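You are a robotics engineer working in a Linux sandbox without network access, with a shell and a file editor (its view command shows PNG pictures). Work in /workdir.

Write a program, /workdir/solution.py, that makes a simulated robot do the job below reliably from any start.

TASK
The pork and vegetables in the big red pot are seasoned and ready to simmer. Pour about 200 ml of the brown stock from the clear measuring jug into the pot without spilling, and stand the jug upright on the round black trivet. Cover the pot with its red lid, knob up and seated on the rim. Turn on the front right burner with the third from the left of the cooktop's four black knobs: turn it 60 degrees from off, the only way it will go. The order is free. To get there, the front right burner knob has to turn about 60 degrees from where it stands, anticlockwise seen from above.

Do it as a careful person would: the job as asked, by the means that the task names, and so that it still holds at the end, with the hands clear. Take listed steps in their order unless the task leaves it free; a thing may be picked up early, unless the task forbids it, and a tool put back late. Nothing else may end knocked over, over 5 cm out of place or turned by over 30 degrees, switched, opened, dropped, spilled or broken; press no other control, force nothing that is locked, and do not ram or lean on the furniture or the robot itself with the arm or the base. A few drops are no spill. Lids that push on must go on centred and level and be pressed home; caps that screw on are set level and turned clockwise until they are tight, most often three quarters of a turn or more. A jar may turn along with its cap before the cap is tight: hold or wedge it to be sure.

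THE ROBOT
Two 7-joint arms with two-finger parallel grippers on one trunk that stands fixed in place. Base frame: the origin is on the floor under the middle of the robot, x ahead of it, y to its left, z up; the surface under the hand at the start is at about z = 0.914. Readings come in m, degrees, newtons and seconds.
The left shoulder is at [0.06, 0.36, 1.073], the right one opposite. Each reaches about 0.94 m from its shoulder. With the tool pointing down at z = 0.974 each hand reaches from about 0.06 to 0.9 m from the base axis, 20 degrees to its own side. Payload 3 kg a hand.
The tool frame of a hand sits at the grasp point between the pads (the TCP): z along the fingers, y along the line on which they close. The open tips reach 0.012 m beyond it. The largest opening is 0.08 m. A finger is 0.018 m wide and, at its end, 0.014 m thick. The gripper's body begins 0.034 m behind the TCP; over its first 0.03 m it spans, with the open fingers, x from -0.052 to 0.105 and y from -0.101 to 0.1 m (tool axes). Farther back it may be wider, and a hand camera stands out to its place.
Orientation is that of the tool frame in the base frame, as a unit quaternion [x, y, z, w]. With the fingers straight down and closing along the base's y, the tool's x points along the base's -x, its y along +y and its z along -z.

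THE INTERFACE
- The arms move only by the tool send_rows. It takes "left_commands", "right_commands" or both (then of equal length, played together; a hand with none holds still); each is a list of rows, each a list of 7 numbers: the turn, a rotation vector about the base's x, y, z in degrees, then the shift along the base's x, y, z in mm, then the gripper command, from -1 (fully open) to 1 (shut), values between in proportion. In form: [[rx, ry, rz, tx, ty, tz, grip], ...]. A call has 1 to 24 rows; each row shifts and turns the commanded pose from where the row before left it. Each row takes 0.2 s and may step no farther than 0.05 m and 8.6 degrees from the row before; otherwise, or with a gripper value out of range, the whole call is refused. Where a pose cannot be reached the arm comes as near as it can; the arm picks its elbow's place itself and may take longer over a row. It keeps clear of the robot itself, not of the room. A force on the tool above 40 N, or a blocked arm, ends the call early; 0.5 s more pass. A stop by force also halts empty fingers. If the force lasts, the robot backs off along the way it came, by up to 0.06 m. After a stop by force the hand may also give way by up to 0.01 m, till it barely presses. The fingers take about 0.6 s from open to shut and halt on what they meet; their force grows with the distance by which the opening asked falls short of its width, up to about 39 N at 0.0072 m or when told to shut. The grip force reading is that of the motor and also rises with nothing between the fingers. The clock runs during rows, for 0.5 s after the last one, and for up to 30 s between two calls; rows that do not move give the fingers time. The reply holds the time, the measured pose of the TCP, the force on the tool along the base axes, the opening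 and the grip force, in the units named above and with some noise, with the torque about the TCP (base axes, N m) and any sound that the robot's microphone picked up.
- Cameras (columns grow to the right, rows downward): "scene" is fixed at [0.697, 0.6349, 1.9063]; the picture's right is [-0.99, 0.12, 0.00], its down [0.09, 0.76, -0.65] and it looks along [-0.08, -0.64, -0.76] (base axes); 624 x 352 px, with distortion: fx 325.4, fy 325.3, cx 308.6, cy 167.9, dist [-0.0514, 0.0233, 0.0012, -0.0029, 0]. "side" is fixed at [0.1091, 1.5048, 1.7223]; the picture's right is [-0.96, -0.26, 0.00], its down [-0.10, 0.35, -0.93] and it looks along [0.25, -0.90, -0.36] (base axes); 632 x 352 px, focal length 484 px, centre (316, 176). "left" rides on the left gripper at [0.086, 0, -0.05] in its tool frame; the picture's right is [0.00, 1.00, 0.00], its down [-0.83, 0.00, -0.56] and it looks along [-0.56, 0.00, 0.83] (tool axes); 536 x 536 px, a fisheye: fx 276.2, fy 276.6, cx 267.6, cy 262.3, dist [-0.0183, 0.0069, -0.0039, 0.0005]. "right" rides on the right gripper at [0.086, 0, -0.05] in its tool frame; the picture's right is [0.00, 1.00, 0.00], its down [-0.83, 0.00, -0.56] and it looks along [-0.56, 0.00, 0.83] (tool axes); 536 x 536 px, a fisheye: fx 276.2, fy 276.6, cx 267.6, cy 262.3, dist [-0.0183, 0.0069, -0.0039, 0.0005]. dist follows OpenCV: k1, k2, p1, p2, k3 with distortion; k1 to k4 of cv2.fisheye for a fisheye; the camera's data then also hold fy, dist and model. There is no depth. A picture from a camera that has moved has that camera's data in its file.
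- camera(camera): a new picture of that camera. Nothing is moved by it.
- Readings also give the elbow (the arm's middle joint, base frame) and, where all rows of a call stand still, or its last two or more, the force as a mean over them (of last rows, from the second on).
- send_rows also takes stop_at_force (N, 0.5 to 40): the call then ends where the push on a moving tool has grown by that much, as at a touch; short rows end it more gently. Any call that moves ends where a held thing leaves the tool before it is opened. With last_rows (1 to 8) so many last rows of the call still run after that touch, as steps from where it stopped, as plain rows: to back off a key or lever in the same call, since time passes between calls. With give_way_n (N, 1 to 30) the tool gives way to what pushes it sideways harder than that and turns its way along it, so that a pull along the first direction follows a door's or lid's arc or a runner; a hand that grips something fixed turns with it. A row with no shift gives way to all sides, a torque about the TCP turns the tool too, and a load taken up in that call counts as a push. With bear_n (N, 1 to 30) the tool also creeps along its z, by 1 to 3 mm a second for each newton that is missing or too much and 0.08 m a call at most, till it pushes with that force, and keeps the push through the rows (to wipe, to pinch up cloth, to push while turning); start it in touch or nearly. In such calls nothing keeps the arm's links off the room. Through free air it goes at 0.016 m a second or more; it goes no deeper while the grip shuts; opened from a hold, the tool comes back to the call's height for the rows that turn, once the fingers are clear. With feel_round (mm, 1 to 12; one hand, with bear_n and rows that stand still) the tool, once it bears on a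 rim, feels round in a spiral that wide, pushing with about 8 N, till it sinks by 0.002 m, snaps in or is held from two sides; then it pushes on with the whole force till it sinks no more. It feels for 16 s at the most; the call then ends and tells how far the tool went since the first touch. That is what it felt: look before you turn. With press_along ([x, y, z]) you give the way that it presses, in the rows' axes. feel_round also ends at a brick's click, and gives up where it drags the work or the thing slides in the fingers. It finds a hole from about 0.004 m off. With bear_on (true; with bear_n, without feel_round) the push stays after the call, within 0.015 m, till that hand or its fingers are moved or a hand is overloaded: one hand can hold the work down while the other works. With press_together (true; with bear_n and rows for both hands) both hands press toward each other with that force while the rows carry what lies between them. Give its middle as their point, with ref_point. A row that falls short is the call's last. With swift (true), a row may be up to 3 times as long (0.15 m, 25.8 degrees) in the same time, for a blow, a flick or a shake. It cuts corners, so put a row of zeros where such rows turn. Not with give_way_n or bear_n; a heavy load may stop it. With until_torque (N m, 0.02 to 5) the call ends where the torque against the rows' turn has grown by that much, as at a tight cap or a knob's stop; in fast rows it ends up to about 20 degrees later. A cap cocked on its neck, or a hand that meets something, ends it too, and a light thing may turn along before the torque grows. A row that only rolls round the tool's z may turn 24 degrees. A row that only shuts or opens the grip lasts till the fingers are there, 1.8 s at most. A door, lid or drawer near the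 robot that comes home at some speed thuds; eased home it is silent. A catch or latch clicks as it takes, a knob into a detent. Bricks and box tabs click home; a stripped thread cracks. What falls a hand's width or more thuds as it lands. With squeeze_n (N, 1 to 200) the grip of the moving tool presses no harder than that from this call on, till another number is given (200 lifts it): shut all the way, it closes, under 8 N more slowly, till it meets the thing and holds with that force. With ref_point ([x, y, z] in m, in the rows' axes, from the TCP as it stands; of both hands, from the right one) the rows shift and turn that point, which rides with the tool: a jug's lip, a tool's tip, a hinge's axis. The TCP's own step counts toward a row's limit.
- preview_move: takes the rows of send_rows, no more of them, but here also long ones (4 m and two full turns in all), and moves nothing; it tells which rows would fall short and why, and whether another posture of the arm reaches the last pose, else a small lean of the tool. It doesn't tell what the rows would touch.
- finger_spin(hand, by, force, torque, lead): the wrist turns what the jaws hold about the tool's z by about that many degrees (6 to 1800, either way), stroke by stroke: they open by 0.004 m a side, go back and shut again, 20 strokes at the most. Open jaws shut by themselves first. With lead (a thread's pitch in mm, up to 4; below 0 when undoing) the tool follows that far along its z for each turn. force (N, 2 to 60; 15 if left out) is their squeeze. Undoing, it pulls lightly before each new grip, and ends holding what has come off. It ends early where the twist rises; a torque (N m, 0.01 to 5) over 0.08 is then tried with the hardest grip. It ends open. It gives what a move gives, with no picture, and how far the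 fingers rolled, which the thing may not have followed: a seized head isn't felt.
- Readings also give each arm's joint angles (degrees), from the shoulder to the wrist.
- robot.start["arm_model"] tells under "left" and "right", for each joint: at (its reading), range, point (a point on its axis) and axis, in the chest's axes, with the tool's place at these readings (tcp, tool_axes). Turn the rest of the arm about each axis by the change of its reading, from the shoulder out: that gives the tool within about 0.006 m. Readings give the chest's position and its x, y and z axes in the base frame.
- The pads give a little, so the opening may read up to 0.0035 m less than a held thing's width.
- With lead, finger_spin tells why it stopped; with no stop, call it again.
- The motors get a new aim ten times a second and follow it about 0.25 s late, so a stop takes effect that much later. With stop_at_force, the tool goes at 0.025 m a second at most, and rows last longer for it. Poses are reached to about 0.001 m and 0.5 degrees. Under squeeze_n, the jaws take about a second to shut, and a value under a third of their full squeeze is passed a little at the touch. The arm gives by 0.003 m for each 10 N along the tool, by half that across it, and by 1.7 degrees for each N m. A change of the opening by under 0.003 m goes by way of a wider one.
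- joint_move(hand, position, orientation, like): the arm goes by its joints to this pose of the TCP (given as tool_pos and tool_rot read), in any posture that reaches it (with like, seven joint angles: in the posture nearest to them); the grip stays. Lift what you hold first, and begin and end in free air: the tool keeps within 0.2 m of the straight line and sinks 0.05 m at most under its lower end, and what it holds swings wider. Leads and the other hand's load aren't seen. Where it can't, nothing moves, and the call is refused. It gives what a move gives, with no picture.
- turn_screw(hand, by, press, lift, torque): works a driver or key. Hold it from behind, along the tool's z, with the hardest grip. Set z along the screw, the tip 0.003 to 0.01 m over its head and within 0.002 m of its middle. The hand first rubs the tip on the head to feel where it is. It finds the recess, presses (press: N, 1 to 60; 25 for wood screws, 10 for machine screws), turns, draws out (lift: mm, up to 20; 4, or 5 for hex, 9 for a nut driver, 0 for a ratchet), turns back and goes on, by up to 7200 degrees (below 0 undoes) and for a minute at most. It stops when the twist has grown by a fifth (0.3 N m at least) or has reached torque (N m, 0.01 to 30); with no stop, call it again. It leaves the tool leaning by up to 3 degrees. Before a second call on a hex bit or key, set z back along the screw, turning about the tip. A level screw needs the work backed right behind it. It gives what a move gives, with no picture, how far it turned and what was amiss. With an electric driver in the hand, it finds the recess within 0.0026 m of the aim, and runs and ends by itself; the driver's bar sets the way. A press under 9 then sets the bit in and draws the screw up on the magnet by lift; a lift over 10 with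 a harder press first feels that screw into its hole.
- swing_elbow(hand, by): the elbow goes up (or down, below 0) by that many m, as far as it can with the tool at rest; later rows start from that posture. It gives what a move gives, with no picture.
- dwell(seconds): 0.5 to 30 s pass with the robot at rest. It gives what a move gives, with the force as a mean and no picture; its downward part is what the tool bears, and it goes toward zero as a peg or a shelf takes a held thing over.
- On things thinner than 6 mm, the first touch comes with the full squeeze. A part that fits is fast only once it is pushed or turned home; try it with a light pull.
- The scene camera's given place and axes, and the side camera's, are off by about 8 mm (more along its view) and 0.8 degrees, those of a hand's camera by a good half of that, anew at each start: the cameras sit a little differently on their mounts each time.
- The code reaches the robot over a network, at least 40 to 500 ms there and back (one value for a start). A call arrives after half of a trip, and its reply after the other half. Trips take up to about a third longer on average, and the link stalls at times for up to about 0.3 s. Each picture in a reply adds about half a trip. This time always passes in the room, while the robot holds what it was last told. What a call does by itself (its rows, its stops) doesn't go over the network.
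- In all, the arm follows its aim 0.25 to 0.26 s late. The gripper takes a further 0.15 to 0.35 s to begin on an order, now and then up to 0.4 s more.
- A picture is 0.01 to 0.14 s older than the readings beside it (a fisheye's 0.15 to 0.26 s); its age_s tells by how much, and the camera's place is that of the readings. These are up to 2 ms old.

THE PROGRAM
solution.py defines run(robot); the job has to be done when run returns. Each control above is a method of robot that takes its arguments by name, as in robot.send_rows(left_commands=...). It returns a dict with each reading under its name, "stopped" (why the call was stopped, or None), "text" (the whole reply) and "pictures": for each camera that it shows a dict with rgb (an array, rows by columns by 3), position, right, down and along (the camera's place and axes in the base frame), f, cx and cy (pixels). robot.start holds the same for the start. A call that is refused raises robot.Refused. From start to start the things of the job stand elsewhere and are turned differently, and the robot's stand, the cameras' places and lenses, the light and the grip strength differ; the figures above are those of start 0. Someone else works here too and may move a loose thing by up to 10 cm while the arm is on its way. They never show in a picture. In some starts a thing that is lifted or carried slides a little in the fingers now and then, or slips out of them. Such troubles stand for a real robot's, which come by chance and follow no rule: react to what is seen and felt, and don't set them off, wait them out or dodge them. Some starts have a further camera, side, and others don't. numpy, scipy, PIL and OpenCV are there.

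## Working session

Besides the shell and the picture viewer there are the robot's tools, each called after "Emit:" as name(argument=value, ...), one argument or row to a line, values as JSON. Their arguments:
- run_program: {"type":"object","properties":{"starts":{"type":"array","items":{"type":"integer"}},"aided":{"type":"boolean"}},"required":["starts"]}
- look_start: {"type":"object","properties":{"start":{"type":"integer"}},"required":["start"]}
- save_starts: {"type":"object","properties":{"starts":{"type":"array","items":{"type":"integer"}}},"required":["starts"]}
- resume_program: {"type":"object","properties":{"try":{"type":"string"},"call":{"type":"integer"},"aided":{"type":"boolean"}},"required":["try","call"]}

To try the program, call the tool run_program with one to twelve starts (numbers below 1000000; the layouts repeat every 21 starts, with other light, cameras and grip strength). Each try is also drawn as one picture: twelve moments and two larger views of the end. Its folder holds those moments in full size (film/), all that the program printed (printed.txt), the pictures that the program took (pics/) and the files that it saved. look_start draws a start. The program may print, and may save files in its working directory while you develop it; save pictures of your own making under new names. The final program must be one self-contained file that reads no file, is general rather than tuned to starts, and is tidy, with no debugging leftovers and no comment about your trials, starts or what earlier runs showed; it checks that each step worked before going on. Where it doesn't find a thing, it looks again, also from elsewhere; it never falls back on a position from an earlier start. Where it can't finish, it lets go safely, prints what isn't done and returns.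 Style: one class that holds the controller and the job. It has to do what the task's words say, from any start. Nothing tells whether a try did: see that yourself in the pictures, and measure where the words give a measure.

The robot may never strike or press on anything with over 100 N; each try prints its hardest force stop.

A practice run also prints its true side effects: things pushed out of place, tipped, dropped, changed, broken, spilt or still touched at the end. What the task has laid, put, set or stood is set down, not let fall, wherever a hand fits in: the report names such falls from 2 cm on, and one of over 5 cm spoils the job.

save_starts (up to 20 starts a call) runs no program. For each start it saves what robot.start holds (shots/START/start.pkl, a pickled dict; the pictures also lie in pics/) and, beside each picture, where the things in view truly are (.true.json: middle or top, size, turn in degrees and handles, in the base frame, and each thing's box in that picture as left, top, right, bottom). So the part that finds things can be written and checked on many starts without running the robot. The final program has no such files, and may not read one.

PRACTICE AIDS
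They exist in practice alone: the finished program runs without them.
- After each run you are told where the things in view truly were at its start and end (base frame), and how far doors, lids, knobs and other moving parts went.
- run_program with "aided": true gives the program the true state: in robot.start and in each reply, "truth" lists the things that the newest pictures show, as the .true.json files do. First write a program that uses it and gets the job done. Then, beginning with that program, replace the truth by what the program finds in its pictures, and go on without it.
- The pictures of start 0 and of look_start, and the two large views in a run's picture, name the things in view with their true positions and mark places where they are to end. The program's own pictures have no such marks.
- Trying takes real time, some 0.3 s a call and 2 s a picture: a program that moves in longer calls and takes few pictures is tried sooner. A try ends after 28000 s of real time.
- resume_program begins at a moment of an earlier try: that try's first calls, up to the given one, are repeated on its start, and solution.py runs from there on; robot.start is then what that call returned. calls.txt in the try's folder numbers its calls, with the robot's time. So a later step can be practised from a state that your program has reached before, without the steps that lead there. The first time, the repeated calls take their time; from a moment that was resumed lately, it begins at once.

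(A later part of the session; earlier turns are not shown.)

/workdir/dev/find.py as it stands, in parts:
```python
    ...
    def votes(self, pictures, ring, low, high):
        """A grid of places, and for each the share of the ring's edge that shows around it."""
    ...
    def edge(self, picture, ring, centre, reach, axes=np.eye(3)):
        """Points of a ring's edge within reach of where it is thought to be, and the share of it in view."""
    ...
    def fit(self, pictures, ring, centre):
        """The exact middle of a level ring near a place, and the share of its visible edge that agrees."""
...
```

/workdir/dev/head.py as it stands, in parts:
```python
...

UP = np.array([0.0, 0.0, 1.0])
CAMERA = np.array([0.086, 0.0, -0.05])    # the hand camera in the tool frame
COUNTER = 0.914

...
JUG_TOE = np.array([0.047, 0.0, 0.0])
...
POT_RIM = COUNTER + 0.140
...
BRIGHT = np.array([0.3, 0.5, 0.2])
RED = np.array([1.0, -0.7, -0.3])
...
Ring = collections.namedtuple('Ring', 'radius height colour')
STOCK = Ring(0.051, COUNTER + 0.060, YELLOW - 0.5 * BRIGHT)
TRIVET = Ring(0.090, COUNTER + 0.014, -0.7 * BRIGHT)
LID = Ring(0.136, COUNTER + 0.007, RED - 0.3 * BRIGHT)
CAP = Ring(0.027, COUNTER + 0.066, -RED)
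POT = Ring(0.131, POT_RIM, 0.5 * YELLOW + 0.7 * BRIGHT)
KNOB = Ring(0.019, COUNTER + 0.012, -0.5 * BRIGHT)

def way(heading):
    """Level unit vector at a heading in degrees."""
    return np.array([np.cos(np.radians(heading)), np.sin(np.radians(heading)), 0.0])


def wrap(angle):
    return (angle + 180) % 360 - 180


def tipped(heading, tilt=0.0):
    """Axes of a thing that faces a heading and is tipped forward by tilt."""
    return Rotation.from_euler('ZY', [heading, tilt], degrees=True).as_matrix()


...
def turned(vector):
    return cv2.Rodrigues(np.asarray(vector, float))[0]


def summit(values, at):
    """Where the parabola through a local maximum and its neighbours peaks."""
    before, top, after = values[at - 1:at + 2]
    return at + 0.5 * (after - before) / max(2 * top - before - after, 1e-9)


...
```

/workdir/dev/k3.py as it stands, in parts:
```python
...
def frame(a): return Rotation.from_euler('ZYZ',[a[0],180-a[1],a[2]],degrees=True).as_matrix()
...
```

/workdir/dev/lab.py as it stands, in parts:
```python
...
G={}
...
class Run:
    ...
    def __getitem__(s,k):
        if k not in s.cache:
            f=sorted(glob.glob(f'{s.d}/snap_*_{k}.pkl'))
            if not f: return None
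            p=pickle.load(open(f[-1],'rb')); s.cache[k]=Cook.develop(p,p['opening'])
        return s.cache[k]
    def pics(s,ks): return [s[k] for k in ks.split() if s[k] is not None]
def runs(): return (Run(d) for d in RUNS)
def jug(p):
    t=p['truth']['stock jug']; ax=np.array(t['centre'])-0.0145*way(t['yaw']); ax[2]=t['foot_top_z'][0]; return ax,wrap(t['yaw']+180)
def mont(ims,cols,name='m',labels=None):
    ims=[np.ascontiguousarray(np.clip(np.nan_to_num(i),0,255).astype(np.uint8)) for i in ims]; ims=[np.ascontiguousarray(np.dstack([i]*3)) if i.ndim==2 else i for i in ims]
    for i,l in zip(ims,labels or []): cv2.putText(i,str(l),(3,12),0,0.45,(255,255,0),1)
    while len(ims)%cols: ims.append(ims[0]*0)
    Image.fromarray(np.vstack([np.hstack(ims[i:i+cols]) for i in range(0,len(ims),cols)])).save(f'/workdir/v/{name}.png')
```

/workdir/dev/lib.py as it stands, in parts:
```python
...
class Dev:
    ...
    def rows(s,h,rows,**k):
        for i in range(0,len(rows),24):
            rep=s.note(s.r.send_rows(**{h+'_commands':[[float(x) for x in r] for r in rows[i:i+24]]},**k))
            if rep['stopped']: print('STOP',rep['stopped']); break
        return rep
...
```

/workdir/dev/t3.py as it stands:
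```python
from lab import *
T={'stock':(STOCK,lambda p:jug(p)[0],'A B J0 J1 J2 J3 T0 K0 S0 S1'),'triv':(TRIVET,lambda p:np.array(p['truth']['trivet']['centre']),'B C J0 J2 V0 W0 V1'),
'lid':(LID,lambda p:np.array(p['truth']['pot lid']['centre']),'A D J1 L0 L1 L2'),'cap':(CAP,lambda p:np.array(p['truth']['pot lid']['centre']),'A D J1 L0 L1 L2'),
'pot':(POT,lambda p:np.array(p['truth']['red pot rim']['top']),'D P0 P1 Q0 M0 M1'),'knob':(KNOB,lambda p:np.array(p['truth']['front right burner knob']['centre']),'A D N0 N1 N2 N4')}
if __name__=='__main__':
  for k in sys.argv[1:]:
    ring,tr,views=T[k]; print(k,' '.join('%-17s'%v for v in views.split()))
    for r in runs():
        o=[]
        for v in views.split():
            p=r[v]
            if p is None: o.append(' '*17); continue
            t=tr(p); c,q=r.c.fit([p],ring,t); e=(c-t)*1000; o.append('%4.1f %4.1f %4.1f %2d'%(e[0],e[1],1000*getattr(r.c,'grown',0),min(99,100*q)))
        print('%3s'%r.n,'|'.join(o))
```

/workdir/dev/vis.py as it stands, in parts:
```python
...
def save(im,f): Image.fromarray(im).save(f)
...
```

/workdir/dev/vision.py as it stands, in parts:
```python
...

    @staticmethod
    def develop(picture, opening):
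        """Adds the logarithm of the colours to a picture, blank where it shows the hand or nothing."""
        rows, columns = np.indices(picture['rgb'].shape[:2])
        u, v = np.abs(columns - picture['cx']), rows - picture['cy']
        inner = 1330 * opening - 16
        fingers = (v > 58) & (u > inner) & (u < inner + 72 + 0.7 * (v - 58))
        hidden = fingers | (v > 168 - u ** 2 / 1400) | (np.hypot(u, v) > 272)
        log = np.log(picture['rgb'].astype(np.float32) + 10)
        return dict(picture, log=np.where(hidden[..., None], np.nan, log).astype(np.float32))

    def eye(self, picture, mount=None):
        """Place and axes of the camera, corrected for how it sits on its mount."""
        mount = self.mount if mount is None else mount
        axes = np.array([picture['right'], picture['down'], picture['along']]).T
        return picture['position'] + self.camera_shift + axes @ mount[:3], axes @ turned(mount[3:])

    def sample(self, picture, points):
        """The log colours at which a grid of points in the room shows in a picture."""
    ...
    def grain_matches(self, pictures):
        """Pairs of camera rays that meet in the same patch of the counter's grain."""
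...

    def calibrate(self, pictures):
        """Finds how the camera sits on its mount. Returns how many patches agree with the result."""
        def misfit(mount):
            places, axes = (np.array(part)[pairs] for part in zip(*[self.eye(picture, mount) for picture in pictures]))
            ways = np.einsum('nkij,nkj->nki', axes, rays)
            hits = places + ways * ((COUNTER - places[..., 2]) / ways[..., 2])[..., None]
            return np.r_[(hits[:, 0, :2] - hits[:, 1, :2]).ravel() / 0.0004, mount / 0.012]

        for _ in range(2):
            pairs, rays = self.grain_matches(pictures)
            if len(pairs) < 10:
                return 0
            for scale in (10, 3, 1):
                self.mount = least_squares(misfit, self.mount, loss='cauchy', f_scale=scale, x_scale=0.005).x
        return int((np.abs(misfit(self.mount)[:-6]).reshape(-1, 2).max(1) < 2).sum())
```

View /workdir/v/m.png

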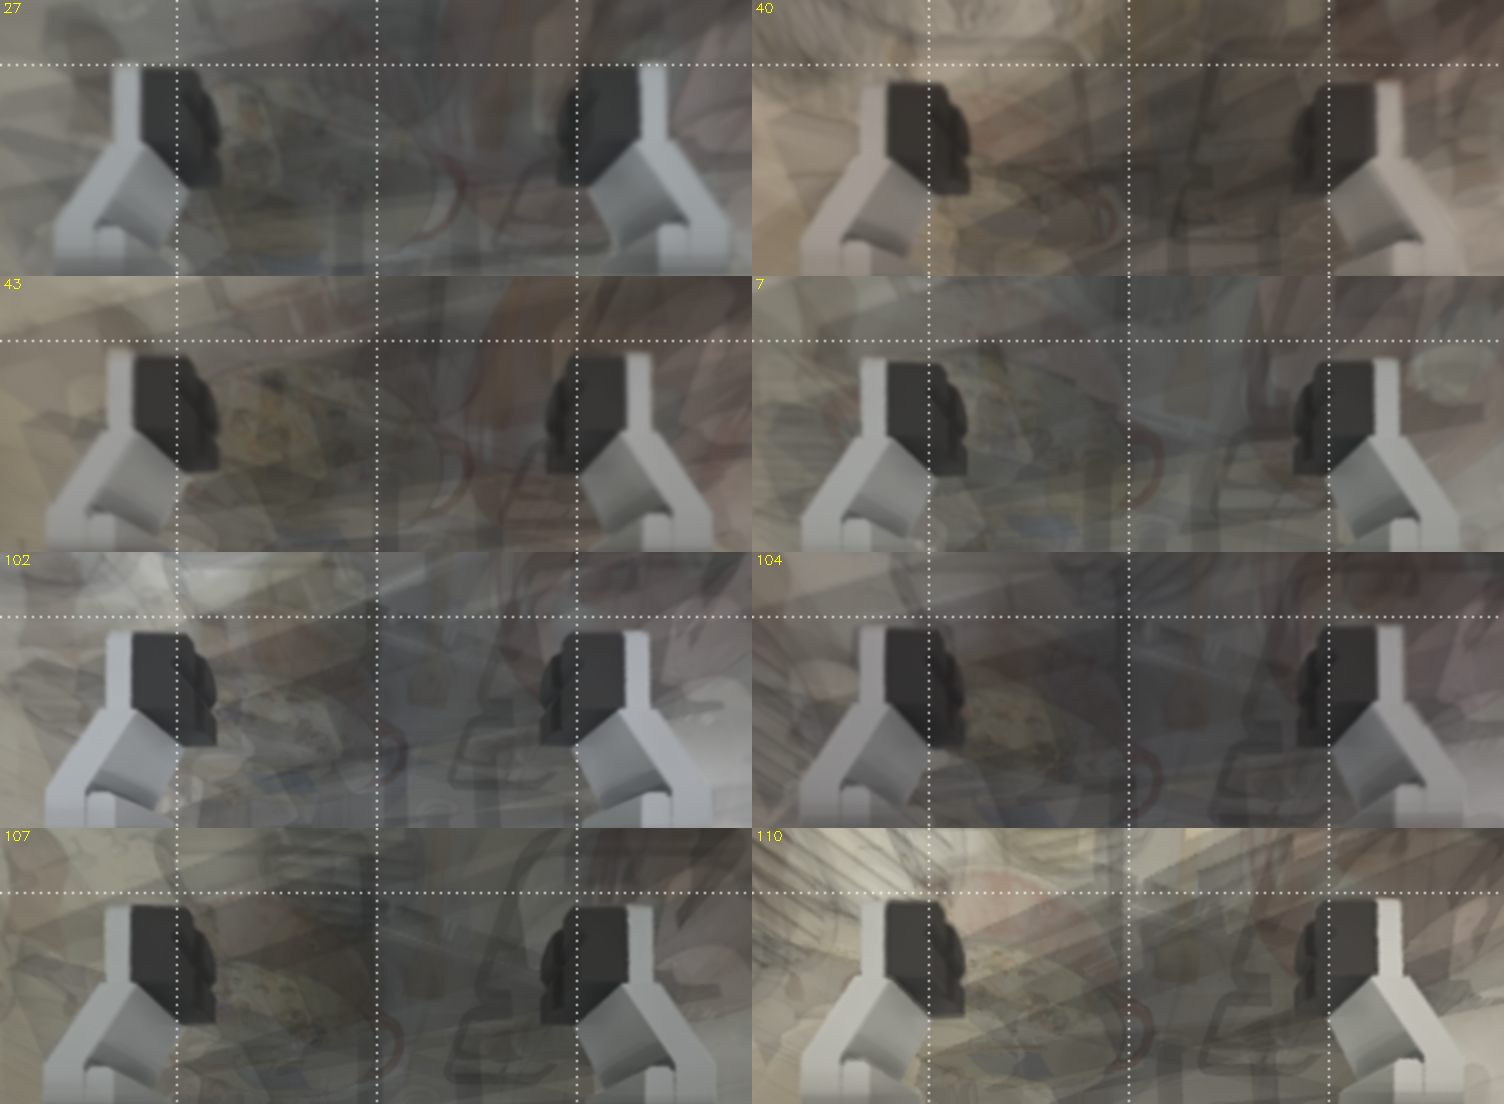

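```bash
cd /workdir/dev; python - <<'E'
s=open('head.py').read()
s=s.replace("CAMERA = np.array([0.086, 0.0, -0.05])    # the hand camera in the tool frame\n","""CAMERA = np.array([0.086, 0.0, -0.05])    # the hand camera and its axes in the tool frame
CAMERA_AXES = np.array([[0.0, -0.827, -0.5622], [1.0, 0.0, 0.0], [0.0, -0.5622, 0.827]])
PAD_CORNERS = np.array([[0.009, 0.0492, 0.009], [0.009, -0.0492, 0.009]])    # outer tip corners of the open pads
""")
open('head.py','w').write(s)
s=open('vision.py').read()
s=s.replace("""    @staticmethod
    def develop(picture, opening):""","""    def develop(self, picture, opening):""")
s=s.replace("""        return dict(picture, log=np.where(hidden[..., None], np.nan, log).astype(np.float32))
""","""        return dict(picture, log=np.where(hidden[..., None], np.nan, log).astype(np.float32),
                    place=picture['position'] + self.camera_shift,
                    axes=np.array([picture['right'], picture['down'], picture['along']]).T)
""")
s=s.replace("""        axes = np.array([picture['right'], picture['down'], picture['along']]).T
        return picture['position'] + self.camera_shift + axes @ mount[:3], axes @ turned(mount[3:])
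""","""        return picture['place'] + picture['axes'] @ mount[:3], picture['axes'] @ turned(mount[3:])
""")
a=s.index("    def calibrate(")
s=s[:a]+'''    def pad_rays(self, hand_view):
        """Camera rays to the corners of the black pads, in a picture that is given in the tool frame."""
        place, axes = self.eye(hand_view)
        steps, rays = 0.0004 * np.arange(-30, 31), []
        outward, forward = np.meshgrid(steps, steps)
        for corner in PAD_CORNERS:
            patch = corner + np.dstack([0 * outward, np.sign(corner[1]) * outward, forward])
            grey = cv2.GaussianBlur(self.sample(hand_view, patch) @ BRIGHT, (0, 0), 1.5)
            across = np.gradient(grey[5:20].mean(0))
            column = 18 + across[18:-15].argmax()
            along = np.gradient(grey[:, column - 16:column - 5].mean(1))
            row = 15 + along[15:-15].argmax()
            offset = np.array([0, np.sign(corner[1]) * (summit(across, column) - 30), summit(along, row) - 30])
            rays.append((corner + 0.0004 * offset - place) @ axes)
        return np.array(rays)

    def calibrate(self, pictures):
        """Finds how the camera sits on its mount. Returns how many patches agree with the result."""
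        hand_view = dict(pictures[0], place=CAMERA, axes=CAMERA_AXES,
                         log=np.log(np.mean([picture['rgb'] for picture in pictures], 0, np.float32) + 10))

        def apart(mount):
            places, axes = (np.array(part)[pairs] for part in zip(*[self.eye(picture, mount) for picture in pictures]))
            ways = np.einsum('nkij,nkj->nki', axes, rays)
            hits = places + ways * ((COUNTER - places[..., 2]) / ways[..., 2])[..., None]
            return (hits[:, 0, :2] - hits[:, 1, :2]) / 0.0004

        def misfit(mount):
            place, axes = self.eye(hand_view, mount)
            ways = pads @ axes.T
            hits = place + ways * (PAD_CORNERS[:, :1] - place[0]) / ways[:, :1]
            self.padmiss = hits - PAD_CORNERS
            counter = np.arcsinh(apart(mount).ravel()) * min(1.0, np.sqrt(WEIGHT / len(pairs)))
            return np.r_[counter, trust * (hits - PAD_CORNERS).ravel() / 0.0002, mount[:3] / 0.005, mount[3:] / 0.008]

        for trust in 0.0, TRUST:
            (pairs, rays), pads = self.grain_matches(pictures), self.pad_rays(hand_view)
            if len(pairs) < 10:
                return 0
            self.mount = least_squares(misfit, self.mount, loss='soft_l1', x_scale=0.005).x
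        return int((np.abs(apart(self.mount)).max(1) < 2).sum())
'''
open('vision.py','w').write(s)
s=open('lab.py').read()
s=s.replace("Cook.develop(p,p['opening'])","s.c.develop(p,p['opening'])")
open('lab.py','w').write(s)
E
cat > t1.py <<'E'
from lab import *
G['WEIGHT']=100; G['TRUST']=float(sys.argv[1]); PM=[]
for r in runs():
    out=[]
    for ks in('A B C D','A B C D J0 J1 J2 J3'):
        r.c.mount=np.zeros(6); t=time.time(); n=r.c.calibrate(r.pics(ks)); m=r.c.mount
        out.append('%4d %s %s pad %s'%(n,(m[:3]*1000).round(1),np.degrees(m[3:]).round(2),(1000*r.c.padmiss[:,1:].ravel()).round(1)))
    PM.append(r.c.padmiss)
    np.save(r.d+'/mount.npy',m); print(r.n,' | '.join(out),flush=True)
print(1000*np.median(PM,0))
E
python t1.py 0
```

```text
27  116 [-1.9 -4.1 -6.2] [-1.22 -0.07 -0.7 ] pad [ 2.4  5.9 -0.6  5.5] | 1064 [ 0.7 -1.2 -7. ] [-0.84 -0.37 -0.7 ] pad [3.5 3.  2.3 2.5]
40  293 [1.4 0.1 5.6] [ 0.1   0.15 -0.15] pad [0.7 0.1 1.5 0.2] | 1177 [1.  0.4 5.2] [ 0.13  0.18 -0.16] pad [ 0.3 -0.4  1.2 -0.4]
43  433 [ 4.5  2.5 -2. ] [-0.07  0.31  0.26] pad [ 0.5 -0.1  1.2 -0. ] | 2367 [ 4.5  2.3 -2.4] [-0.1   0.3   0.24] pad [ 0.8 -0.2  1.1 -0.1]
7  382 [ 1.7 -1.9 -2.8] [-0.33 -0.18 -0.26] pad [1.8 0.7 0.9 0.7] | 1270 [ 0.8  0.  -2.5] [-0.12 -0.06 -0.4 ] pad [ 0.3 -0.9  1.3 -1.1]
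102  376 [0.8 0.4 6.4] [-0.23  0.28  0.7 ] pad [0.8 0.7 0.3 0.8] | 1419 [0.7 1.2 6. ] [-0.15  0.27  0.63] pad [ 0.6 -0.2  0.5 -0.2]
104  210 [-0.6 -3.1 -8.7] [-0.71  0.02 -0.28] pad [ 0.5  3.3 -0.   2.8] |  611 [  0.2  -1.9 -10. ] [-0.54 -0.11 -0.25] pad [1.  1.7 0.5 1.3]
107  245 [0.6 2.8 0.9] [-0.4  -0.41 -0.09] pad [2.3 0.5 0.5 0.4] | 1649 [-0.2  3.2  1.6] [-0.35 -0.32 -0.05] pad [1.2 0.2 0.2 0.3]
110  232 [ 0.1 -3.2 -3.2] [-0.29  0.33  0.01] pad [2.  2.  2.4 1.3] |  735 [-1.3 -3.2 -3.7] [-0.3   0.43  0.11] pad [0.8 1.6 1.  1.3]
113  572 [-0.9 -2.9  8.8] [ 0.13 -0.19 -0.  ] pad [ 1.3 -0.   0.6 -0. ] | 2324 [-1.1 -2.5  9. ] [ 0.18 -0.17 -0.03] pad [ 0.9 -0.3  0.8 -0.3]
114  159 [ 1.6 -3.7  1. ] [ 0.23  0.17 -0.55] pad [0.8 1.8 1.5 1.5] |  573 [ 1.1 -3.5  0.8] [ 0.26  0.23 -0.52] pad [0.3 1.4 1.1 1.2]
115  292 [ 0.2 -1.6  4.9] [-0.22  0.02  0.19] pad [-0.1  1.9 -0.9  1.9] | 1300 [ 0.1 -0.3  4.7] [-0.05  0.04  0.16] pad [-0.8  0.5 -0.4  0.6]
116  386 [ 4.3 -0.2 -1.1] [0.19 0.29 0.06] pad [ 1.1 -0.7  1.5 -0.7] | 1150 [ 4.2 -0.9 -0.8] [0.12 0.3  0.11] pad [ 1.2 -0.1  1.1  0.2]
117  105 [ 3.1 -0.8  9.6] [-0.32 -0.34  0.2 ] pad [2.6 2.1 1.8 1.7] |  564 [ 2.7 -0.2  8.9] [-0.27 -0.31  0.17] pad [2.2 1.2 1.6 0.8]
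118  301 [ 6.2 -6.1  3.1] [-0.46 -0.09 -0.11] pad [ 1.   1.7 -0.8  1.6] | 1196 [ 5.5 -5.2  3.1] [-0.35  0.01 -0.12] pad [ 0.   0.7 -0.8  0.8]
119  327 [-2.2 -8.3 -5.6] [-0.1  -0.21  0.25] pad [-0.4  0.2  0.1  0.2] | 1700 [-2.  -7.5 -6. ] [-0.01 -0.23  0.22] pad [-0.4 -0.7  0.5 -0.7]
120  436 [ 1.  -5.6 -0.8] [0.13 0.46 0.58] pad [0.6 0.2 0.6 0.2] | 1265 [ 1.  -5.8 -1.1] [0.09 0.46 0.58] pad [0.8 0.2 0.4 0.3]
[[-5.20417043e-15  7.70057041e-01  1.99069646e-01]
 [-5.20417043e-15  8.63954975e-01  3.29694375e-01]]
```

```bash
cd /workdir/dev; cat > t6.py <<'E'
from lab import *
from t3 import T
def stats(rs):
    for k in ('stock','lid','pot','knob'):
        ring,tr,views=T[k]; o=[]
        for v in views.split():
            E=[]
            for r in rs:
                p=r[v]
                if p is None: continue
                t=tr(p); c,q=r.c.fit([p],ring,t); h=p['axes'][:,0]; h=h/np.linalg.norm(h[:2]); f=np.array([-h[1],h[0]]); e=1000*(c-t)[:2]; E.append([e@h[:2],e@f,1000*r.c.grown,q])
            E=np.array(E); m=E.mean(0); s=E.std(0); o.append('%s %.1f±%.1f %.1f±%.1f r%.1f'%(v,m[0],s[0],m[1],s[1],m[2]))
        print('  ',k,' | '.join(o))
if __name__=='__main__':
    rs=list(runs())
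    for r in rs:
        for v in 'A B C D J0 J1 J2 J3'.split(): r[v]
    for trust,w,ks in ((0,100,'A B C D J0 J1 J2 J3'),(1,100,'A B C D'),(1,20,'A B C D J0 J1 J2 J3')):
        G['WEIGHT']=w; G['TRUST']=trust; print(trust,w,ks); pm=[]
        for r in rs:
            r.c.mount=np.zeros(6); r.c.calibrate(r.pics(ks)); pm.append(r.c.padmiss[:,1:].ravel()); np.save(r.d+'/mount.npy',r.c.mount)
        print('   pad',(1000*np.mean(pm,0)).round(2),(1000*np.std(pm,0)).round(2)); stats(rs)
E
python t6.py
```

```text
0 100 A B C D J0 J1 J2 J3
   pad [0.8  0.48 0.76 0.4 ] [0.97 1.03 0.73 0.89]
   stock A 1.6±0.8 -0.3±0.6 r0.9 | B -0.1±0.7 -0.5±0.6 r0.8 | J0 -0.0±0.8 0.1±0.6 r1.1 | J1 -0.5±0.5 -0.1±0.6 r1.0 | J2 0.7±0.8 0.1±0.8 r1.0 | J3 0.1±0.6 0.8±0.6 r1.0 | T0 0.5±0.7 -0.7±1.5 r1.4 | K0 0.1±0.7 0.4±0.5 r1.1 | S0 0.4±0.6 1.1±0.7 r1.0 | S1 0.4±0.7 1.4±0.7 r1.3
   lid A -0.2±1.1 -0.1±0.7 r-0.8 | D 1.2±1.1 -0.5±0.9 r0.2 | J1 1.4±0.9 0.5±0.4 r0.1 | L0 0.9±0.3 -0.2±0.4 r-0.6 | L1 1.1±0.9 0.2±0.6 r0.2 | L2 1.0±1.0 -0.3±0.7 r0.8
   pot D -1.2±1.8 -1.9±1.4 r0.4 | P0 0.1±0.8 -1.2±1.1 r0.4 | P1 0.2±0.6 -0.8±0.7 r0.6 | Q0 1.7±0.8 -0.3±0.9 r0.8 | M0 0.8±0.5 -2.1±0.9 r0.4 | M1 0.7±0.4 -1.0±0.3 r1.1
   knob A 0.1±1.0 4.6±1.2 r-0.8 | D -1.9±1.1 -3.1±0.9 r-0.9 | N0 -2.6±0.4 -1.7±0.3 r-1.0 | N1 0.4±0.5 1.7±0.7 r-1.3 | N2 1.0±0.7 8.7±2.4 r-1.5 | N4 0.6±0.5 1.9±0.6 r-1.2
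1 100 A B C D
   pad [0.78 0.53 1.06 0.35] [0.75 0.6  1.01 0.41]
   stock A 1.5±0.7 -0.4±0.6 r0.9 | B -0.1±0.6 -0.6±0.6 r0.7 | J0 0.1±0.7 -0.1±0.6 r1.0 | J1 -0.3±0.5 -0.2±0.7 r0.9 | J2 0.7±0.9 -0.0±0.7 r1.0 | J3 0.1±0.5 0.6±0.5 r1.0 | T0 0.6±0.6 -0.8±1.4 r1.3 | K0 0.2±0.6 0.3±0.7 r1.0 | S0 0.5±0.6 1.1±0.6 r0.9 | S1 0.5±0.8 1.3±0.3 r1.3
   lid A -0.2±1.2 -0.2±0.8 r-0.8 | D 1.1±1.2 -0.4±1.0 r0.0 | J1 1.3±1.1 0.3±0.6 r0.0 | L0 1.0±0.3 -0.2±0.2 r-0.8 | L1 1.2±1.0 0.3±0.4 r-0.2 | L2 1.1±1.0 -0.2±0.4 r0.3
   pot D -1.3±1.9 -2.3±1.7 r0.2 | P0 0.1±0.8 -1.3±1.3 r0.3 | P1 0.3±0.4 -0.9±0.9 r0.5 | Q0 1.8±0.8 -0.4±1.3 r0.6 | M0 0.9±0.5 -2.4±1.2 r0.1 | M1 0.8±0.5 -1.1±0.5 r0.8
   knob A 0.2±1.1 4.6±1.2 r-0.8 | D -1.9±1.1 -3.2±0.9 r-0.9 | N0 -2.6±0.5 -1.8±0.2 r-1.0 | N1 0.5±0.4 1.5±0.3 r-1.3 | N2 1.1±0.5 9.6±0.5 r-1.2 | N4 0.7±0.5 1.7±0.4 r-1.2
1 20 A B C D J0 J1 J2 J3
   pad [0.07 0.01 0.19 0.04] [0.17 0.13 0.22 0.07]
   stock A 1.6±0.9 -0.3±0.6 r1.0 | B -0.4±0.7 -0.5±0.6 r0.8 | J0 -0.4±0.6 -0.0±0.5 r1.1 | J1 -0.9±0.5 -0.2±0.5 r1.0 | J2 0.4±0.7 -0.1±0.6 r1.1 | J3 -0.3±0.5 0.7±0.5 r1.1 | T0 -0.0±0.5 -1.0±1.4 r1.5 | K0 -0.3±0.4 0.3±0.6 r1.1 | S0 -0.0±0.3 1.0±0.6 r1.0 | S1 -0.1±0.3 1.1±0.4 r1.3
   lid A -0.4±1.0 -0.0±0.5 r-0.7 | D 1.1±1.0 -0.8±0.7 r0.3 | J1 1.5±0.8 0.6±0.4 r0.4 | L0 0.5±0.3 -0.2±0.3 r-0.6 | L1 0.6±0.4 0.1±0.4 r0.2 | L2 0.4±0.3 -0.5±0.3 r0.8
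   pot D -1.0±1.5 -1.5±1.3 r0.7 | P0 -0.1±0.8 -1.1±1.1 r0.5 | P1 -0.0±0.4 -0.8±0.7 r0.7 | Q0 1.3±0.7 -0.3±0.9 r0.9 | M0 0.4±0.4 -2.0±0.8 r0.5 | M1 0.2±0.2 -1.0±0.3 r1.2
   knob A -0.1±1.1 4.5±1.1 r-0.8 | D -2.0±1.0 -3.1±0.8 r-0.8 | N0 -2.9±0.5 -1.8±0.2 r-0.9 | N1 -0.2±0.2 1.5±0.2 r-1.2 | N2 0.3±0.3 9.7±0.3 r-1.3 | N4 -0.0±0.3 1.8±0.2 r-1.2
```

```bash
cd /workdir/dev; cat > t7.py <<'E'
from lab import *
from t3 import T
rs=list(runs())
for k,views in (('stock','B J0 J2 J3 K0 S0'),('triv','B C J0 J2'),('lid','L0 L1 L2'),('cap','L0 L1 L2'),('pot','P0 P1 Q0 M0 M1'),('knob','A D N0 N1 N2 N4')):
    ring,tr,_=T[k]
    for it in range(3):
        O=[];P=[];C=[]
        for r in rs:
            for p in r.pics(views):
                t=tr(p).copy(); t[2]=ring.height; pts,_=r.c.edge(p,ring,t,0.006 if it==0 else 0.003); P.append(pts); O.append(np.tile(r.c.eye(p)[0],(len(pts),1))); C.append(np.tile(t,(len(pts),1)))
        O,P,C=map(np.vstack,(O,P,C))
        f=lambda x: np.linalg.norm((O+(P-O)*((x[1]-O[:,2])/(P-O)[:,2])[:,None]-C)[:,:2],axis=1)-x[0]
        x=least_squares(f,[ring.radius,ring.height],loss='cauchy',f_scale=0.0007).x; ring=ring._replace(radius=x[0],height=x[1])
    print(k,'r %.4f z %.4f (counter + %.4f) mad %.2f'%(x[0],x[1],x[1]-COUNTER,1000*np.median(abs(f(x)))))
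E
python t7.py
```

```text
stock r 0.0517 z 0.9755 (counter + 0.0615) mad 0.45
triv r 0.0907 z 0.9287 (counter + 0.0147) mad 0.83
lid r 0.1344 z 0.9234 (counter + 0.0094) mad 0.51
cap r 0.0272 z 0.9784 (counter + 0.0644) mad 0.35
pot r 0.1322 z 1.0531 (counter + 0.1391) mad 0.61
knob r 0.0185 z 0.9184 (counter + 0.0044) mad 0.54
```

```bash
cd /workdir/dev; python - <<'E'
s=open('head.py').read()
s=s.replace("Ring(0.051, COUNTER + 0.060,","Ring(0.0517, COUNTER + 0.0615,").replace("Ring(0.090, COUNTER + 0.014,","Ring(0.0907, COUNTER + 0.0147,").replace("Ring(0.136, COUNTER + 0.007,","Ring(0.1346, COUNTER + 0.0094,").replace("Ring(0.027, COUNTER + 0.066,","Ring(0.0272, COUNTER + 0.0644,").replace("Ring(0.131, POT_RIM,","Ring(0.1321, COUNTER + 0.1388,").replace("Ring(0.019, COUNTER + 0.012,","Ring(0.0185, COUNTER + 0.0044,")
open('head.py','w').write(s)
s=open('vision.py').read()
s=s.replace("WEIGHT","20").replace("0.0, TRUST","0.0, 1.0").replace("            self.padmiss = hits - PAD_CORNERS\n","")
open('vision.py','w').write(s)
E
cat > t8.py <<'E'
from lab import *
from t3 import T
rs=list(runs())
for k,sets in (('stock',('A B C D','J0','T0','S0','S1','V2','V3')),('triv',('A B C D','J0','V0','W0','V1','V3')),('lid',('A B C D','L0','L1')),('pot',('A B C D','D','P0','P1','Q0','M0','M1')),('knob',('A B C D','N0','N1'))):
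    ring,tr,_=T[k]
    for views in sets:
        o=[]
        for r in rs:
            ps=r.pics(views)
            if not ps: continue
            t=tr(ps[-1]); rg=ring._replace(height=ring.height+0.018-0.028) if k=='stock' and views[0]=='V' and r.n=='118' else ring._replace(height=ring.height+0.018) if k=='stock' and views[0]=='V' else ring
            lo,hi=((0.3,-0.65),(1.1,0.5)) if len(ps)>1 else (t[:2]-0.13,t[:2]+0.13)
            t0=time.time(); g,s=r.c.votes(ps,rg,lo,hi); dt=time.time()-t0
            d=np.linalg.norm(g[...,:2]-t[:2],axis=2); top=s[d<0.006].max(); far=d>0.02
            if k=='knob':
                for dy in(-0.1,0.285,0.385): far&=np.linalg.norm(g[...,:2]-t[:2]-[0,dy],axis=2)>0.02
            o.append('%2d/%2d'%(100*top,100*s[far].max()))
        print('%-5s %-8s'%(k,views),' '.join(o),'%.2fs'%dt)
E
python t8.py
```

```text
stock A B C D  82/51 87/45 86/49 86/46 91/43 85/47 88/43 87/45 87/46 91/44 84/49 82/47 89/48 88/48 91/47 84/52 0.06s
stock J0       93/39 93/38 94/37 93/38 94/42 93/54 93/43 94/41 93/50 94/40 94/38 94/38 93/42 95/39 94/57 94/42 0.01s
stock T0       94/53 72/48 62/52 91/48 70/41 63/48 90/45 72/49 94/56 69/43 66/46 58/56 94/58 94/54 68/44 0.01s
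stock S0       80/38 71/37 78/38 78/41 76/38 82/38 78/39 76/44 82/39 75/40 81/43 76/48 73/38 82/49 79/44 78/50 0.01s
stock S1       66/47 61/48 69/50 56/49 60/48 62/49 55/52 70/50 61/48 64/46 65/49 59/50 59/48 69/47 61/50 72/50 0.01s
stock V2       54/41 73/47 45/36 50/40 47/38 0.01s
stock V3       79/35 87/43 76/36 83/45 70/41 0.01s
triv  A B C D  87/56 91/49 88/53 88/46 87/45 84/53 87/56 87/55 86/46 88/48 83/45 87/48 88/49 84/51 88/48 85/56 0.09s
triv  J0       88/55 88/58 83/68 87/50 87/56 86/55 86/61 87/65 88/50 89/50 87/44 86/63 84/43 85/43 86/56 82/46 0.01s
triv  V0       68/46 62/33 69/48 70/38 77/43 0.01s
triv  W0       78/40 0.01s
triv  V1        0/41  0/36  0/45  0/48 -3/34 0.01s
triv  V3       61/40 89/48 77/38 80/41 86/38 0.01s
lid   A B C D  96/50 89/58 94/44 92/47 91/53 93/53 79/44 92/55 79/45 79/44 79/54 92/46 95/43 74/41 93/52 95/44 0.09s
lid   L0       96/42 96/42 95/43 96/41 94/39 0.01s
lid   L1       78/46 77/46 78/49 77/44 76/44 0.01s
pot   A B C D  41/24 22/25 39/23 42/28 36/25 36/23 39/23 37/22 40/22 40/27 34/21 39/26 39/24 35/24 36/19 40/20 0.10s
pot   D        70/25 62/20 69/25 76/20 71/25 70/19 77/28 73/18 77/26 75/20 65/25 76/22 71/26 77/23 65/25 73/28 0.01s
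pot   P0       64/31 62/30 65/28 74/28 57/26 61/31 68/28 64/28 70/25 66/28 59/25 68/28 65/26 62/28 64/28 68/28 0.01s
pot   P1       56/25 46/22 55/24 54/23 46/23 59/25 55/22 55/24 62/25 55/22 52/22 61/24 60/28 52/23 54/26 55/26 0.01s
pot   Q0       59/32 65/37 63/33 67/32 71/33 0.01s
pot   M0       39/24 38/20 36/20 41/19 43/21 0.01s
pot   M1       48/29 44/21 44/24 45/26 50/25 0.01s
knob  A B C D  85/62 86/75 88/66 87/67 84/74 85/72 82/71 80/68 79/72 81/64 80/70 84/77 87/64 81/65 84/73 82/77 0.19s
knob  N0       90/44 89/46 88/45 87/43 83/43 0.01s
knob  N1       92/60 91/63 89/66 91/58 88/63 0.01s
```

```bash
cd /workdir/dev; cat > t9.py <<'E'
from lab import *
rs=list(runs())
az=np.radians(np.arange(-180,180,0.5)); z=np.arange(0.15,0.02,-0.0005)
A,Z=np.meshgrid(az,z); Rr=0.047+0.013*Z/0.145
W=np.dstack([Rr*np.cos(A),Rr*np.sin(A),Z])
x,y=np.meshgrid(np.arange(-0.125,0.09,0.0005),np.arange(0.07,-0.07,-0.0005))
acc=[];one=[];top={0.132:[],0.145:[]};side=[]
xs,zs=np.meshgrid(np.arange(-0.125,0.09,0.0005),np.arange(0.16,0.02,-0.0005))
def hp(p):
    L=p['log']; return dict(p,log=cv2.GaussianBlur(L,(5,5),0.7)-cv2.GaussianBlur(L,(13,13),2.5))
def gm(p):
    L=cv2.GaussianBlur(p['log']@np.float32(BRIGHT),(5,5),0.8); g=np.hypot(*np.gradient(L)); return dict(p,log=np.dstack([np.minimum(g,0.03)]*3))
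for r in rs:
    a=[]
    for p in r.pics('J0 J1 J2 J3'):
        ax,h=jug(p); R=tipped(h); q=hp(p)
        a.append(np.clip(r.c.sample(q,W@R.T+ax)@RED,-0.03,0.03))
        for k in top: top[k].append(r.c.sample(gm(p),np.dstack([x,y,0*x+k])@R.T+ax)[...,0])
        s=np.sign((R.T@(p['place']-ax))[1])
        if abs((R.T@(p['place']-ax))[1])>0.07: side.append(r.c.sample(gm(p),np.dstack([xs,0*xs+0.0105*s,zs])@R.T+ax)[...,0])
    acc+=a; one.append(np.nanmean(a,0))
mont([128+np.nanmean(acc,0)*12000]+[128+o*6000 for o in one[:5]],2,'m1')
mont([(np.nanmean(v,0)-0.004)*16000 for v in (top[0.132],top[0.145],side)],3,'m2')
a=np.array(Image.open('/workdir/v/m1.png')); b=np.array(Image.open('/workdir/v/m2.png')); b=np.pad(b,((0,0),(0,a.shape[1]-b.shape[1]),(0,0))); Image.fromarray(np.vstack([a,b])).save('/workdir/v/m.png')
E
python t9.py 2>&1 | grep -v Warn
```

```text
(no output)
```

View /workdir/v/m.png

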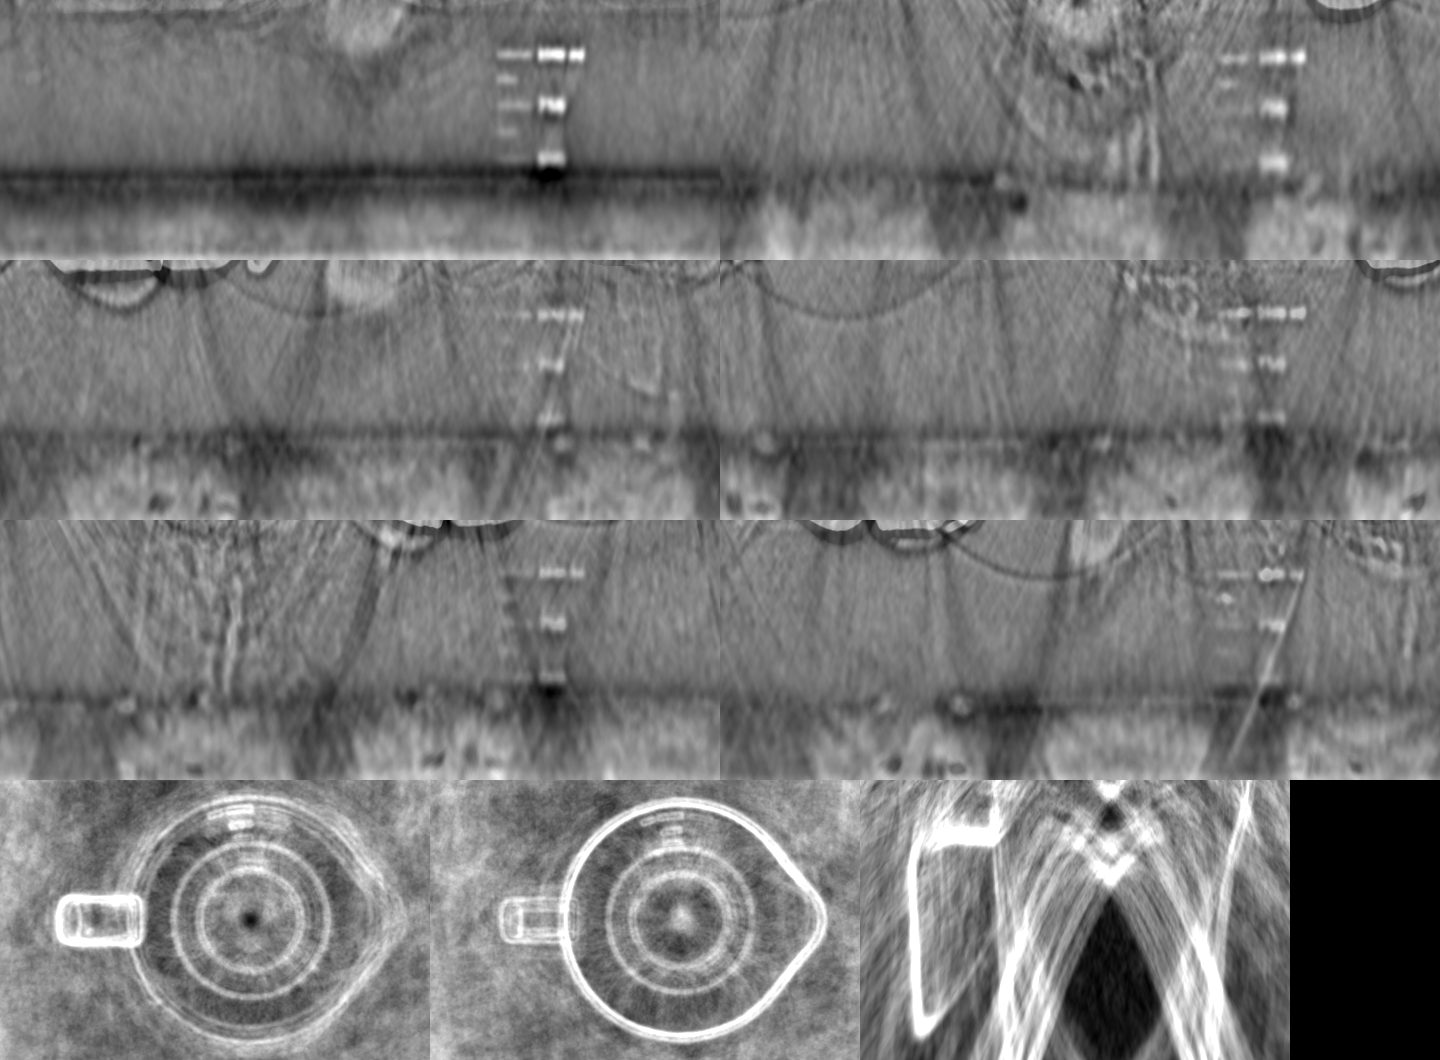

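```bash
cd /workdir/dev; cat >> find.py <<'E'

    def jug_heading(self, pictures, foot):
        """Where the spout points, by the red scale, the handle and the rim; and how far that leads other headings."""
        def wall(height, first, last):
            return [(JUG_TOE[0] + 0.09 * height) * way(angle) + height * UP for angle in np.arange(first, last, 2.0)]

        scale = wall(0.123, 70, 112) + wall(0.0975, 70, 102) + wall(0.0975, 90, 102) + wall(0.071, 90, 102)
        handle = [[x, y, 0.132] for x in np.linspace(-0.094, -0.068, 12) for y in (-0.0108, 0.0108)]
        spout = [[0.0735 - 0.85 * abs(y), y, 0.145] for y in np.linspace(-0.026, 0.026, 20)]
        headings = np.arange(-180, 180, 1.0)
        rots = np.array([tipped(heading) for heading in headings])
        total = np.zeros(len(headings)); self.parts = []
        for points, across, colour, weight in ((scale, 0.006 * UP, RED, 1.0), (handle, 0.002 * way(90), BRIGHT, 1.0),
                                               (spout, 0.002 * way(0), BRIGHT, 0.5)):
            grids = [foot + np.einsum('hij,pj->hpi', rots, points + side * across) for side in (-1, 0, 1)]
            score = np.zeros(len(headings))
            for picture in pictures:
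                before, on, after = (self.sample(picture, grid) @ colour for grid in grids)
                ridge = np.minimum(on - before, on - after)
                sign = np.clip(ridge, -0.03, 0.03) if colour is RED else np.minimum(np.hypot(after - before, 2 * on - before - after), 0.04)
                score += np.nan_to_num(sign - np.median(sign[np.isfinite(sign)])).mean(1)
            score -= 0.5 * (np.roll(score, 8) + np.roll(score, -8)) if colour is BRIGHT else 0
            self.parts.append((score - np.median(score)) / (1e-9 + 1.5 * np.median(np.abs(score - np.median(score)))))
            total += weight * self.parts[-1]
        best = headings[total.argmax()]
        return best, total.max() - total[np.abs(wrap(headings - best)) > 25].max()
E
cat > t10.py <<'E'
from lab import *
rs=list(runs()); H=np.arange(-180,180,1.0)
for views in ('J0 J1 J2 J3','A B C D','J0','T0','K0','S0','S1'):
    print(views); rows=[[],[],[],[]]
    for r in rs:
        ps=r.pics(views)
        if not ps: continue
        ax,h=jug(ps[-1]); c,q=r.c.fit(ps,STOCK,ax); c[2]=COUNTER; t=time.time(); b,lead=r.c.jug_heading(ps,c); t=time.time()-t
        for k in range(3):
            s=r.c.parts[k]; near=abs(wrap(H-h))<6; rows[k].append('%2.0f/%-2.0f'%(s[near].max(),s[abs(wrap(H-h))>25].max())+'%+d'%wrap(H[near][s[near].argmax()]-h))
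        rows[3].append('%+4d %2.0f'%(wrap(b-h),lead))
    for x in rows: print('   ',' '.join(x))
print(t)
E
python t10.py
```

```text
J0 J1 J2 J3
     7/3 +3  4/2 +1  7/3 +2  6/2 +2  5/2 +1  6/1 +3  6/3 +1  6/2 +3  8/2 +0  8/4 +2  4/2 +1  6/3 -1  5/2 +3  6/3 +2  6/2 +0  6/2 +2
    10/3 +0  4/2 +0  4/3 +0  7/2 +0  6/3 +0  5/2 +2  7/3 +0  5/3 -1  6/3 +0  3/2 +1  6/2 -1  5/2 -1  8/2 +0  7/3 +0  6/3 +1  4/2 +0
     2/4 -4  3/2 -2  5/2 -4  4/2 +3  3/3 +0  2/2 -2  4/3 +3  2/2 +2  1/3 +4  4/2 +1  3/2 +0  2/2 +2  2/3 -1  2/3 +0  3/3 -1  3/3 +3
      +0 15   +1  6   +0  8   +1 11   +0  7   +2  9   +1  9   +2  7   +0 11   +1  9   -1  6   -1  7   +0  9   +0  8   +1  9   +0  8
A B C D
     0/1 -5  3/1 -1  1/1 +2  1/2 +2  5/3 +2  0/1 -5  4/1 +2  2/1 -1  2/1 -3 15/6 +2  3/1 +1 -1/2 -5  2/2 +5  1/1 -4  4/1 +1  8/4 +2
    12/3 -1  9/3 +0  8/3 +2  7/3 +0  6/4 +0  9/2 +1  5/2 -1  7/2 +0  7/2 -1  3/3 +1  7/2 +1  8/3 -1  9/3 -1  8/3 +0  5/3 +0  6/2 +1
     2/3 +3  5/2 +1  2/2 +4  2/3 +2  6/2 +1  3/3 +0  3/3 +2  3/2 -2  3/2 -2  5/2 +3  3/3 +3  1/3 -1  7/3 +0  3/4 -1  5/3 +1  3/2 +3
      -1  8   +0 12   +2  6   +0  5   +0 11   +1  7   -1  7   +0  7   -1  7   +2 16   +1  8   -1  3   +0 11   +0  8   +1  8   +1 11
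J0
     3/2 +4  8/4 +1  6/3 +5  4/2 +1  6/3 +1  3/3 +3  7/4 +2 11/7 +2  4/2 +4  9/7 +2 10/5 +3  3/2 -1  9/6 +2 -14/2 -5  6/4 +4  4/2 +5
     6/2 +0  3/2 -1  5/2 +0  6/3 +0  4/2 +0  3/3 +0  4/3 +1  4/2 +0  3/3 +0  4/3 +2  4/3 +0  3/2 +1  7/2 +0  5/4 +1  5/3 +1  5/3 +0
     1/3 -3  3/2 +0  4/3 -2  3/2 +4  5/2 +0  2/3 -2  1/2 +3  2/3 +4  1/3 -3  2/3 -1  2/2 +0  1/3 -2  1/3 -5  2/3 +2  2/3 +0  4/3 -3
      +0  6   -1  8   +0  7   +0  7   +0  7   +0  2   +1  7   +2 10   +0  4   +2  7   +0  7   +1  3   +0 11 +139  1   +2  8   +1  5
T0
    22/6 +2  2/2 +1  3/1 +1 11/4 +2  2/2 -4  3/2 -1 17/7 +2  1/1 +1 20/7 +1  2/2 -4  3/2 -3  3/2 +0 21/7 +1  8/3 +1  1/1 +3
    11/7 +1 10525781/5412850-1  2/10+5 13/9 +1 41/16+1  5/6 -3  8/9 +2 10/4 +0 15/10+0 80/28+1 268/175-2  4/5 -2 14/8 +2  5/9 -3 25/8 +0
     0/7 -5  0/5205351-5  0/11-5  0/7 -5  0/5405102-5  2/5 -4  0/5 -5  0/32-5  0/7 -4  0/3891778-5  0/2975655-5  0/2868961-5  0/5 -5  0/8 +3  0/5149335-5
      +1 25   -1 4892166 -144  5   +1 15 -153 1010612   -3  1   +2 15 +148  0   +0 22 +179 628514 -176 634575  +65 56292   +2 26   -1  4 +156 753157
K0
     3/2 +1  4/3 -2  8/5 +0  2/1 -3  7/3 +2  3/2 +4  2/2 +5  6/3 +4  2/1 -3  9/7 +2 10/5 +1  8/5 +3  5/3 +3 12/8 +1  3/2 +3
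     4/2 +0  5/2 +0  3/2 +1  5/3 -2  3/2 +0  4/2 +0  4/3 +1  4/3 +0  4/3 +0  5/4 -1  3/3 +0  6/3 +0  5/3 +1  5/3 +0  2/4 +0
     5/3 +0  6/3 -1  4/3 +1  4/2 +0  3/2 +0  3/2 +1  2/3 +2  3/4 -3  2/3 -1  3/2 +1  3/2 +0  5/3 -1  5/2 -3  1/3 +4  3/2 +1
      +0  5   -1  7   +1  6   +0  5   +0  8   +1  6   +1  3   +0  6   -1  2   +1  7   +0  9   -1 12   +1  8   +1  8   +1  3
S0
     2/2 +1  2/2 +3  4/2 +1  3/2 -5  2/2 +3  3/1 -5  2/2 -5  3/3 +2  5/3 -5  2/1 -4  2/1 -4  3/1 +1  1/2 -5  2/1 +2  3/3 -5  2/2 -5
     3/3 -1  3/2 +0  4/2 +0  4/3 -1  3/3 +0  4/2 -1  4/3 +1  3/3 -1  3/3 +0  3/3 +0  4/3 +0  3/2 +0  3/3 +0  2/2 +1  3/3 +0  2/2 -1
     2/3 +4  1/3 -4  0/3 +5  2/3 +3  3/2 +0  3/4 +5  1/3 -5  1/2 -1  2/3 +5  3/3 +4  4/4 -5  2/3 -4  1/3 -2  1/4 +3  2/4 +0  2/2 -5
     -17  2  +14  3   +0  3  -15  2   +0  3   +0  2  -14  1   +0  2   +0  2   +1  1 +137  0   +1  2   +0  1   +0  1   +0  4  +15  0
S1
     2/1 +1  1/2 -5  3/1 -5  2/2 +1  3/2 -5  2/2 +0  3/1 +5  2/2 +3  3/2 -5  3/2 +4  4/2 +4  3/2 +2  2/3 +0  6/3 +3  2/1 +2  3/1 +4
     3/3 +1  2/6 +0  1/2 +5  2/3 +1  2/3 +1  3/3 +1  1/3 +2  1/4 +0  4/2 +1  1/3 +1  1/4 -5  2/3 +1  1/4 +1  1/2 +0  2/3 -1  2/2 +2
     1/3 -2  2/4 +0  2/3 -3  1/2 +1  1/3 -5  4/5 +0  2/3 -4  2/3 +1  1/4 -1  1/4 -5  3/5 -1  1/4 -4  3/3 -3  5/2 +3  1/3 +5  2/3 -5
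      +1  3  -44  2  -13  1   +1  2  -12  3   +0  1  +12  1  +85  1  -13  3   +5  0 -177  0   +2  1 -106  0   +0  4   -1  1   +2  0
0.015174150466918945
```

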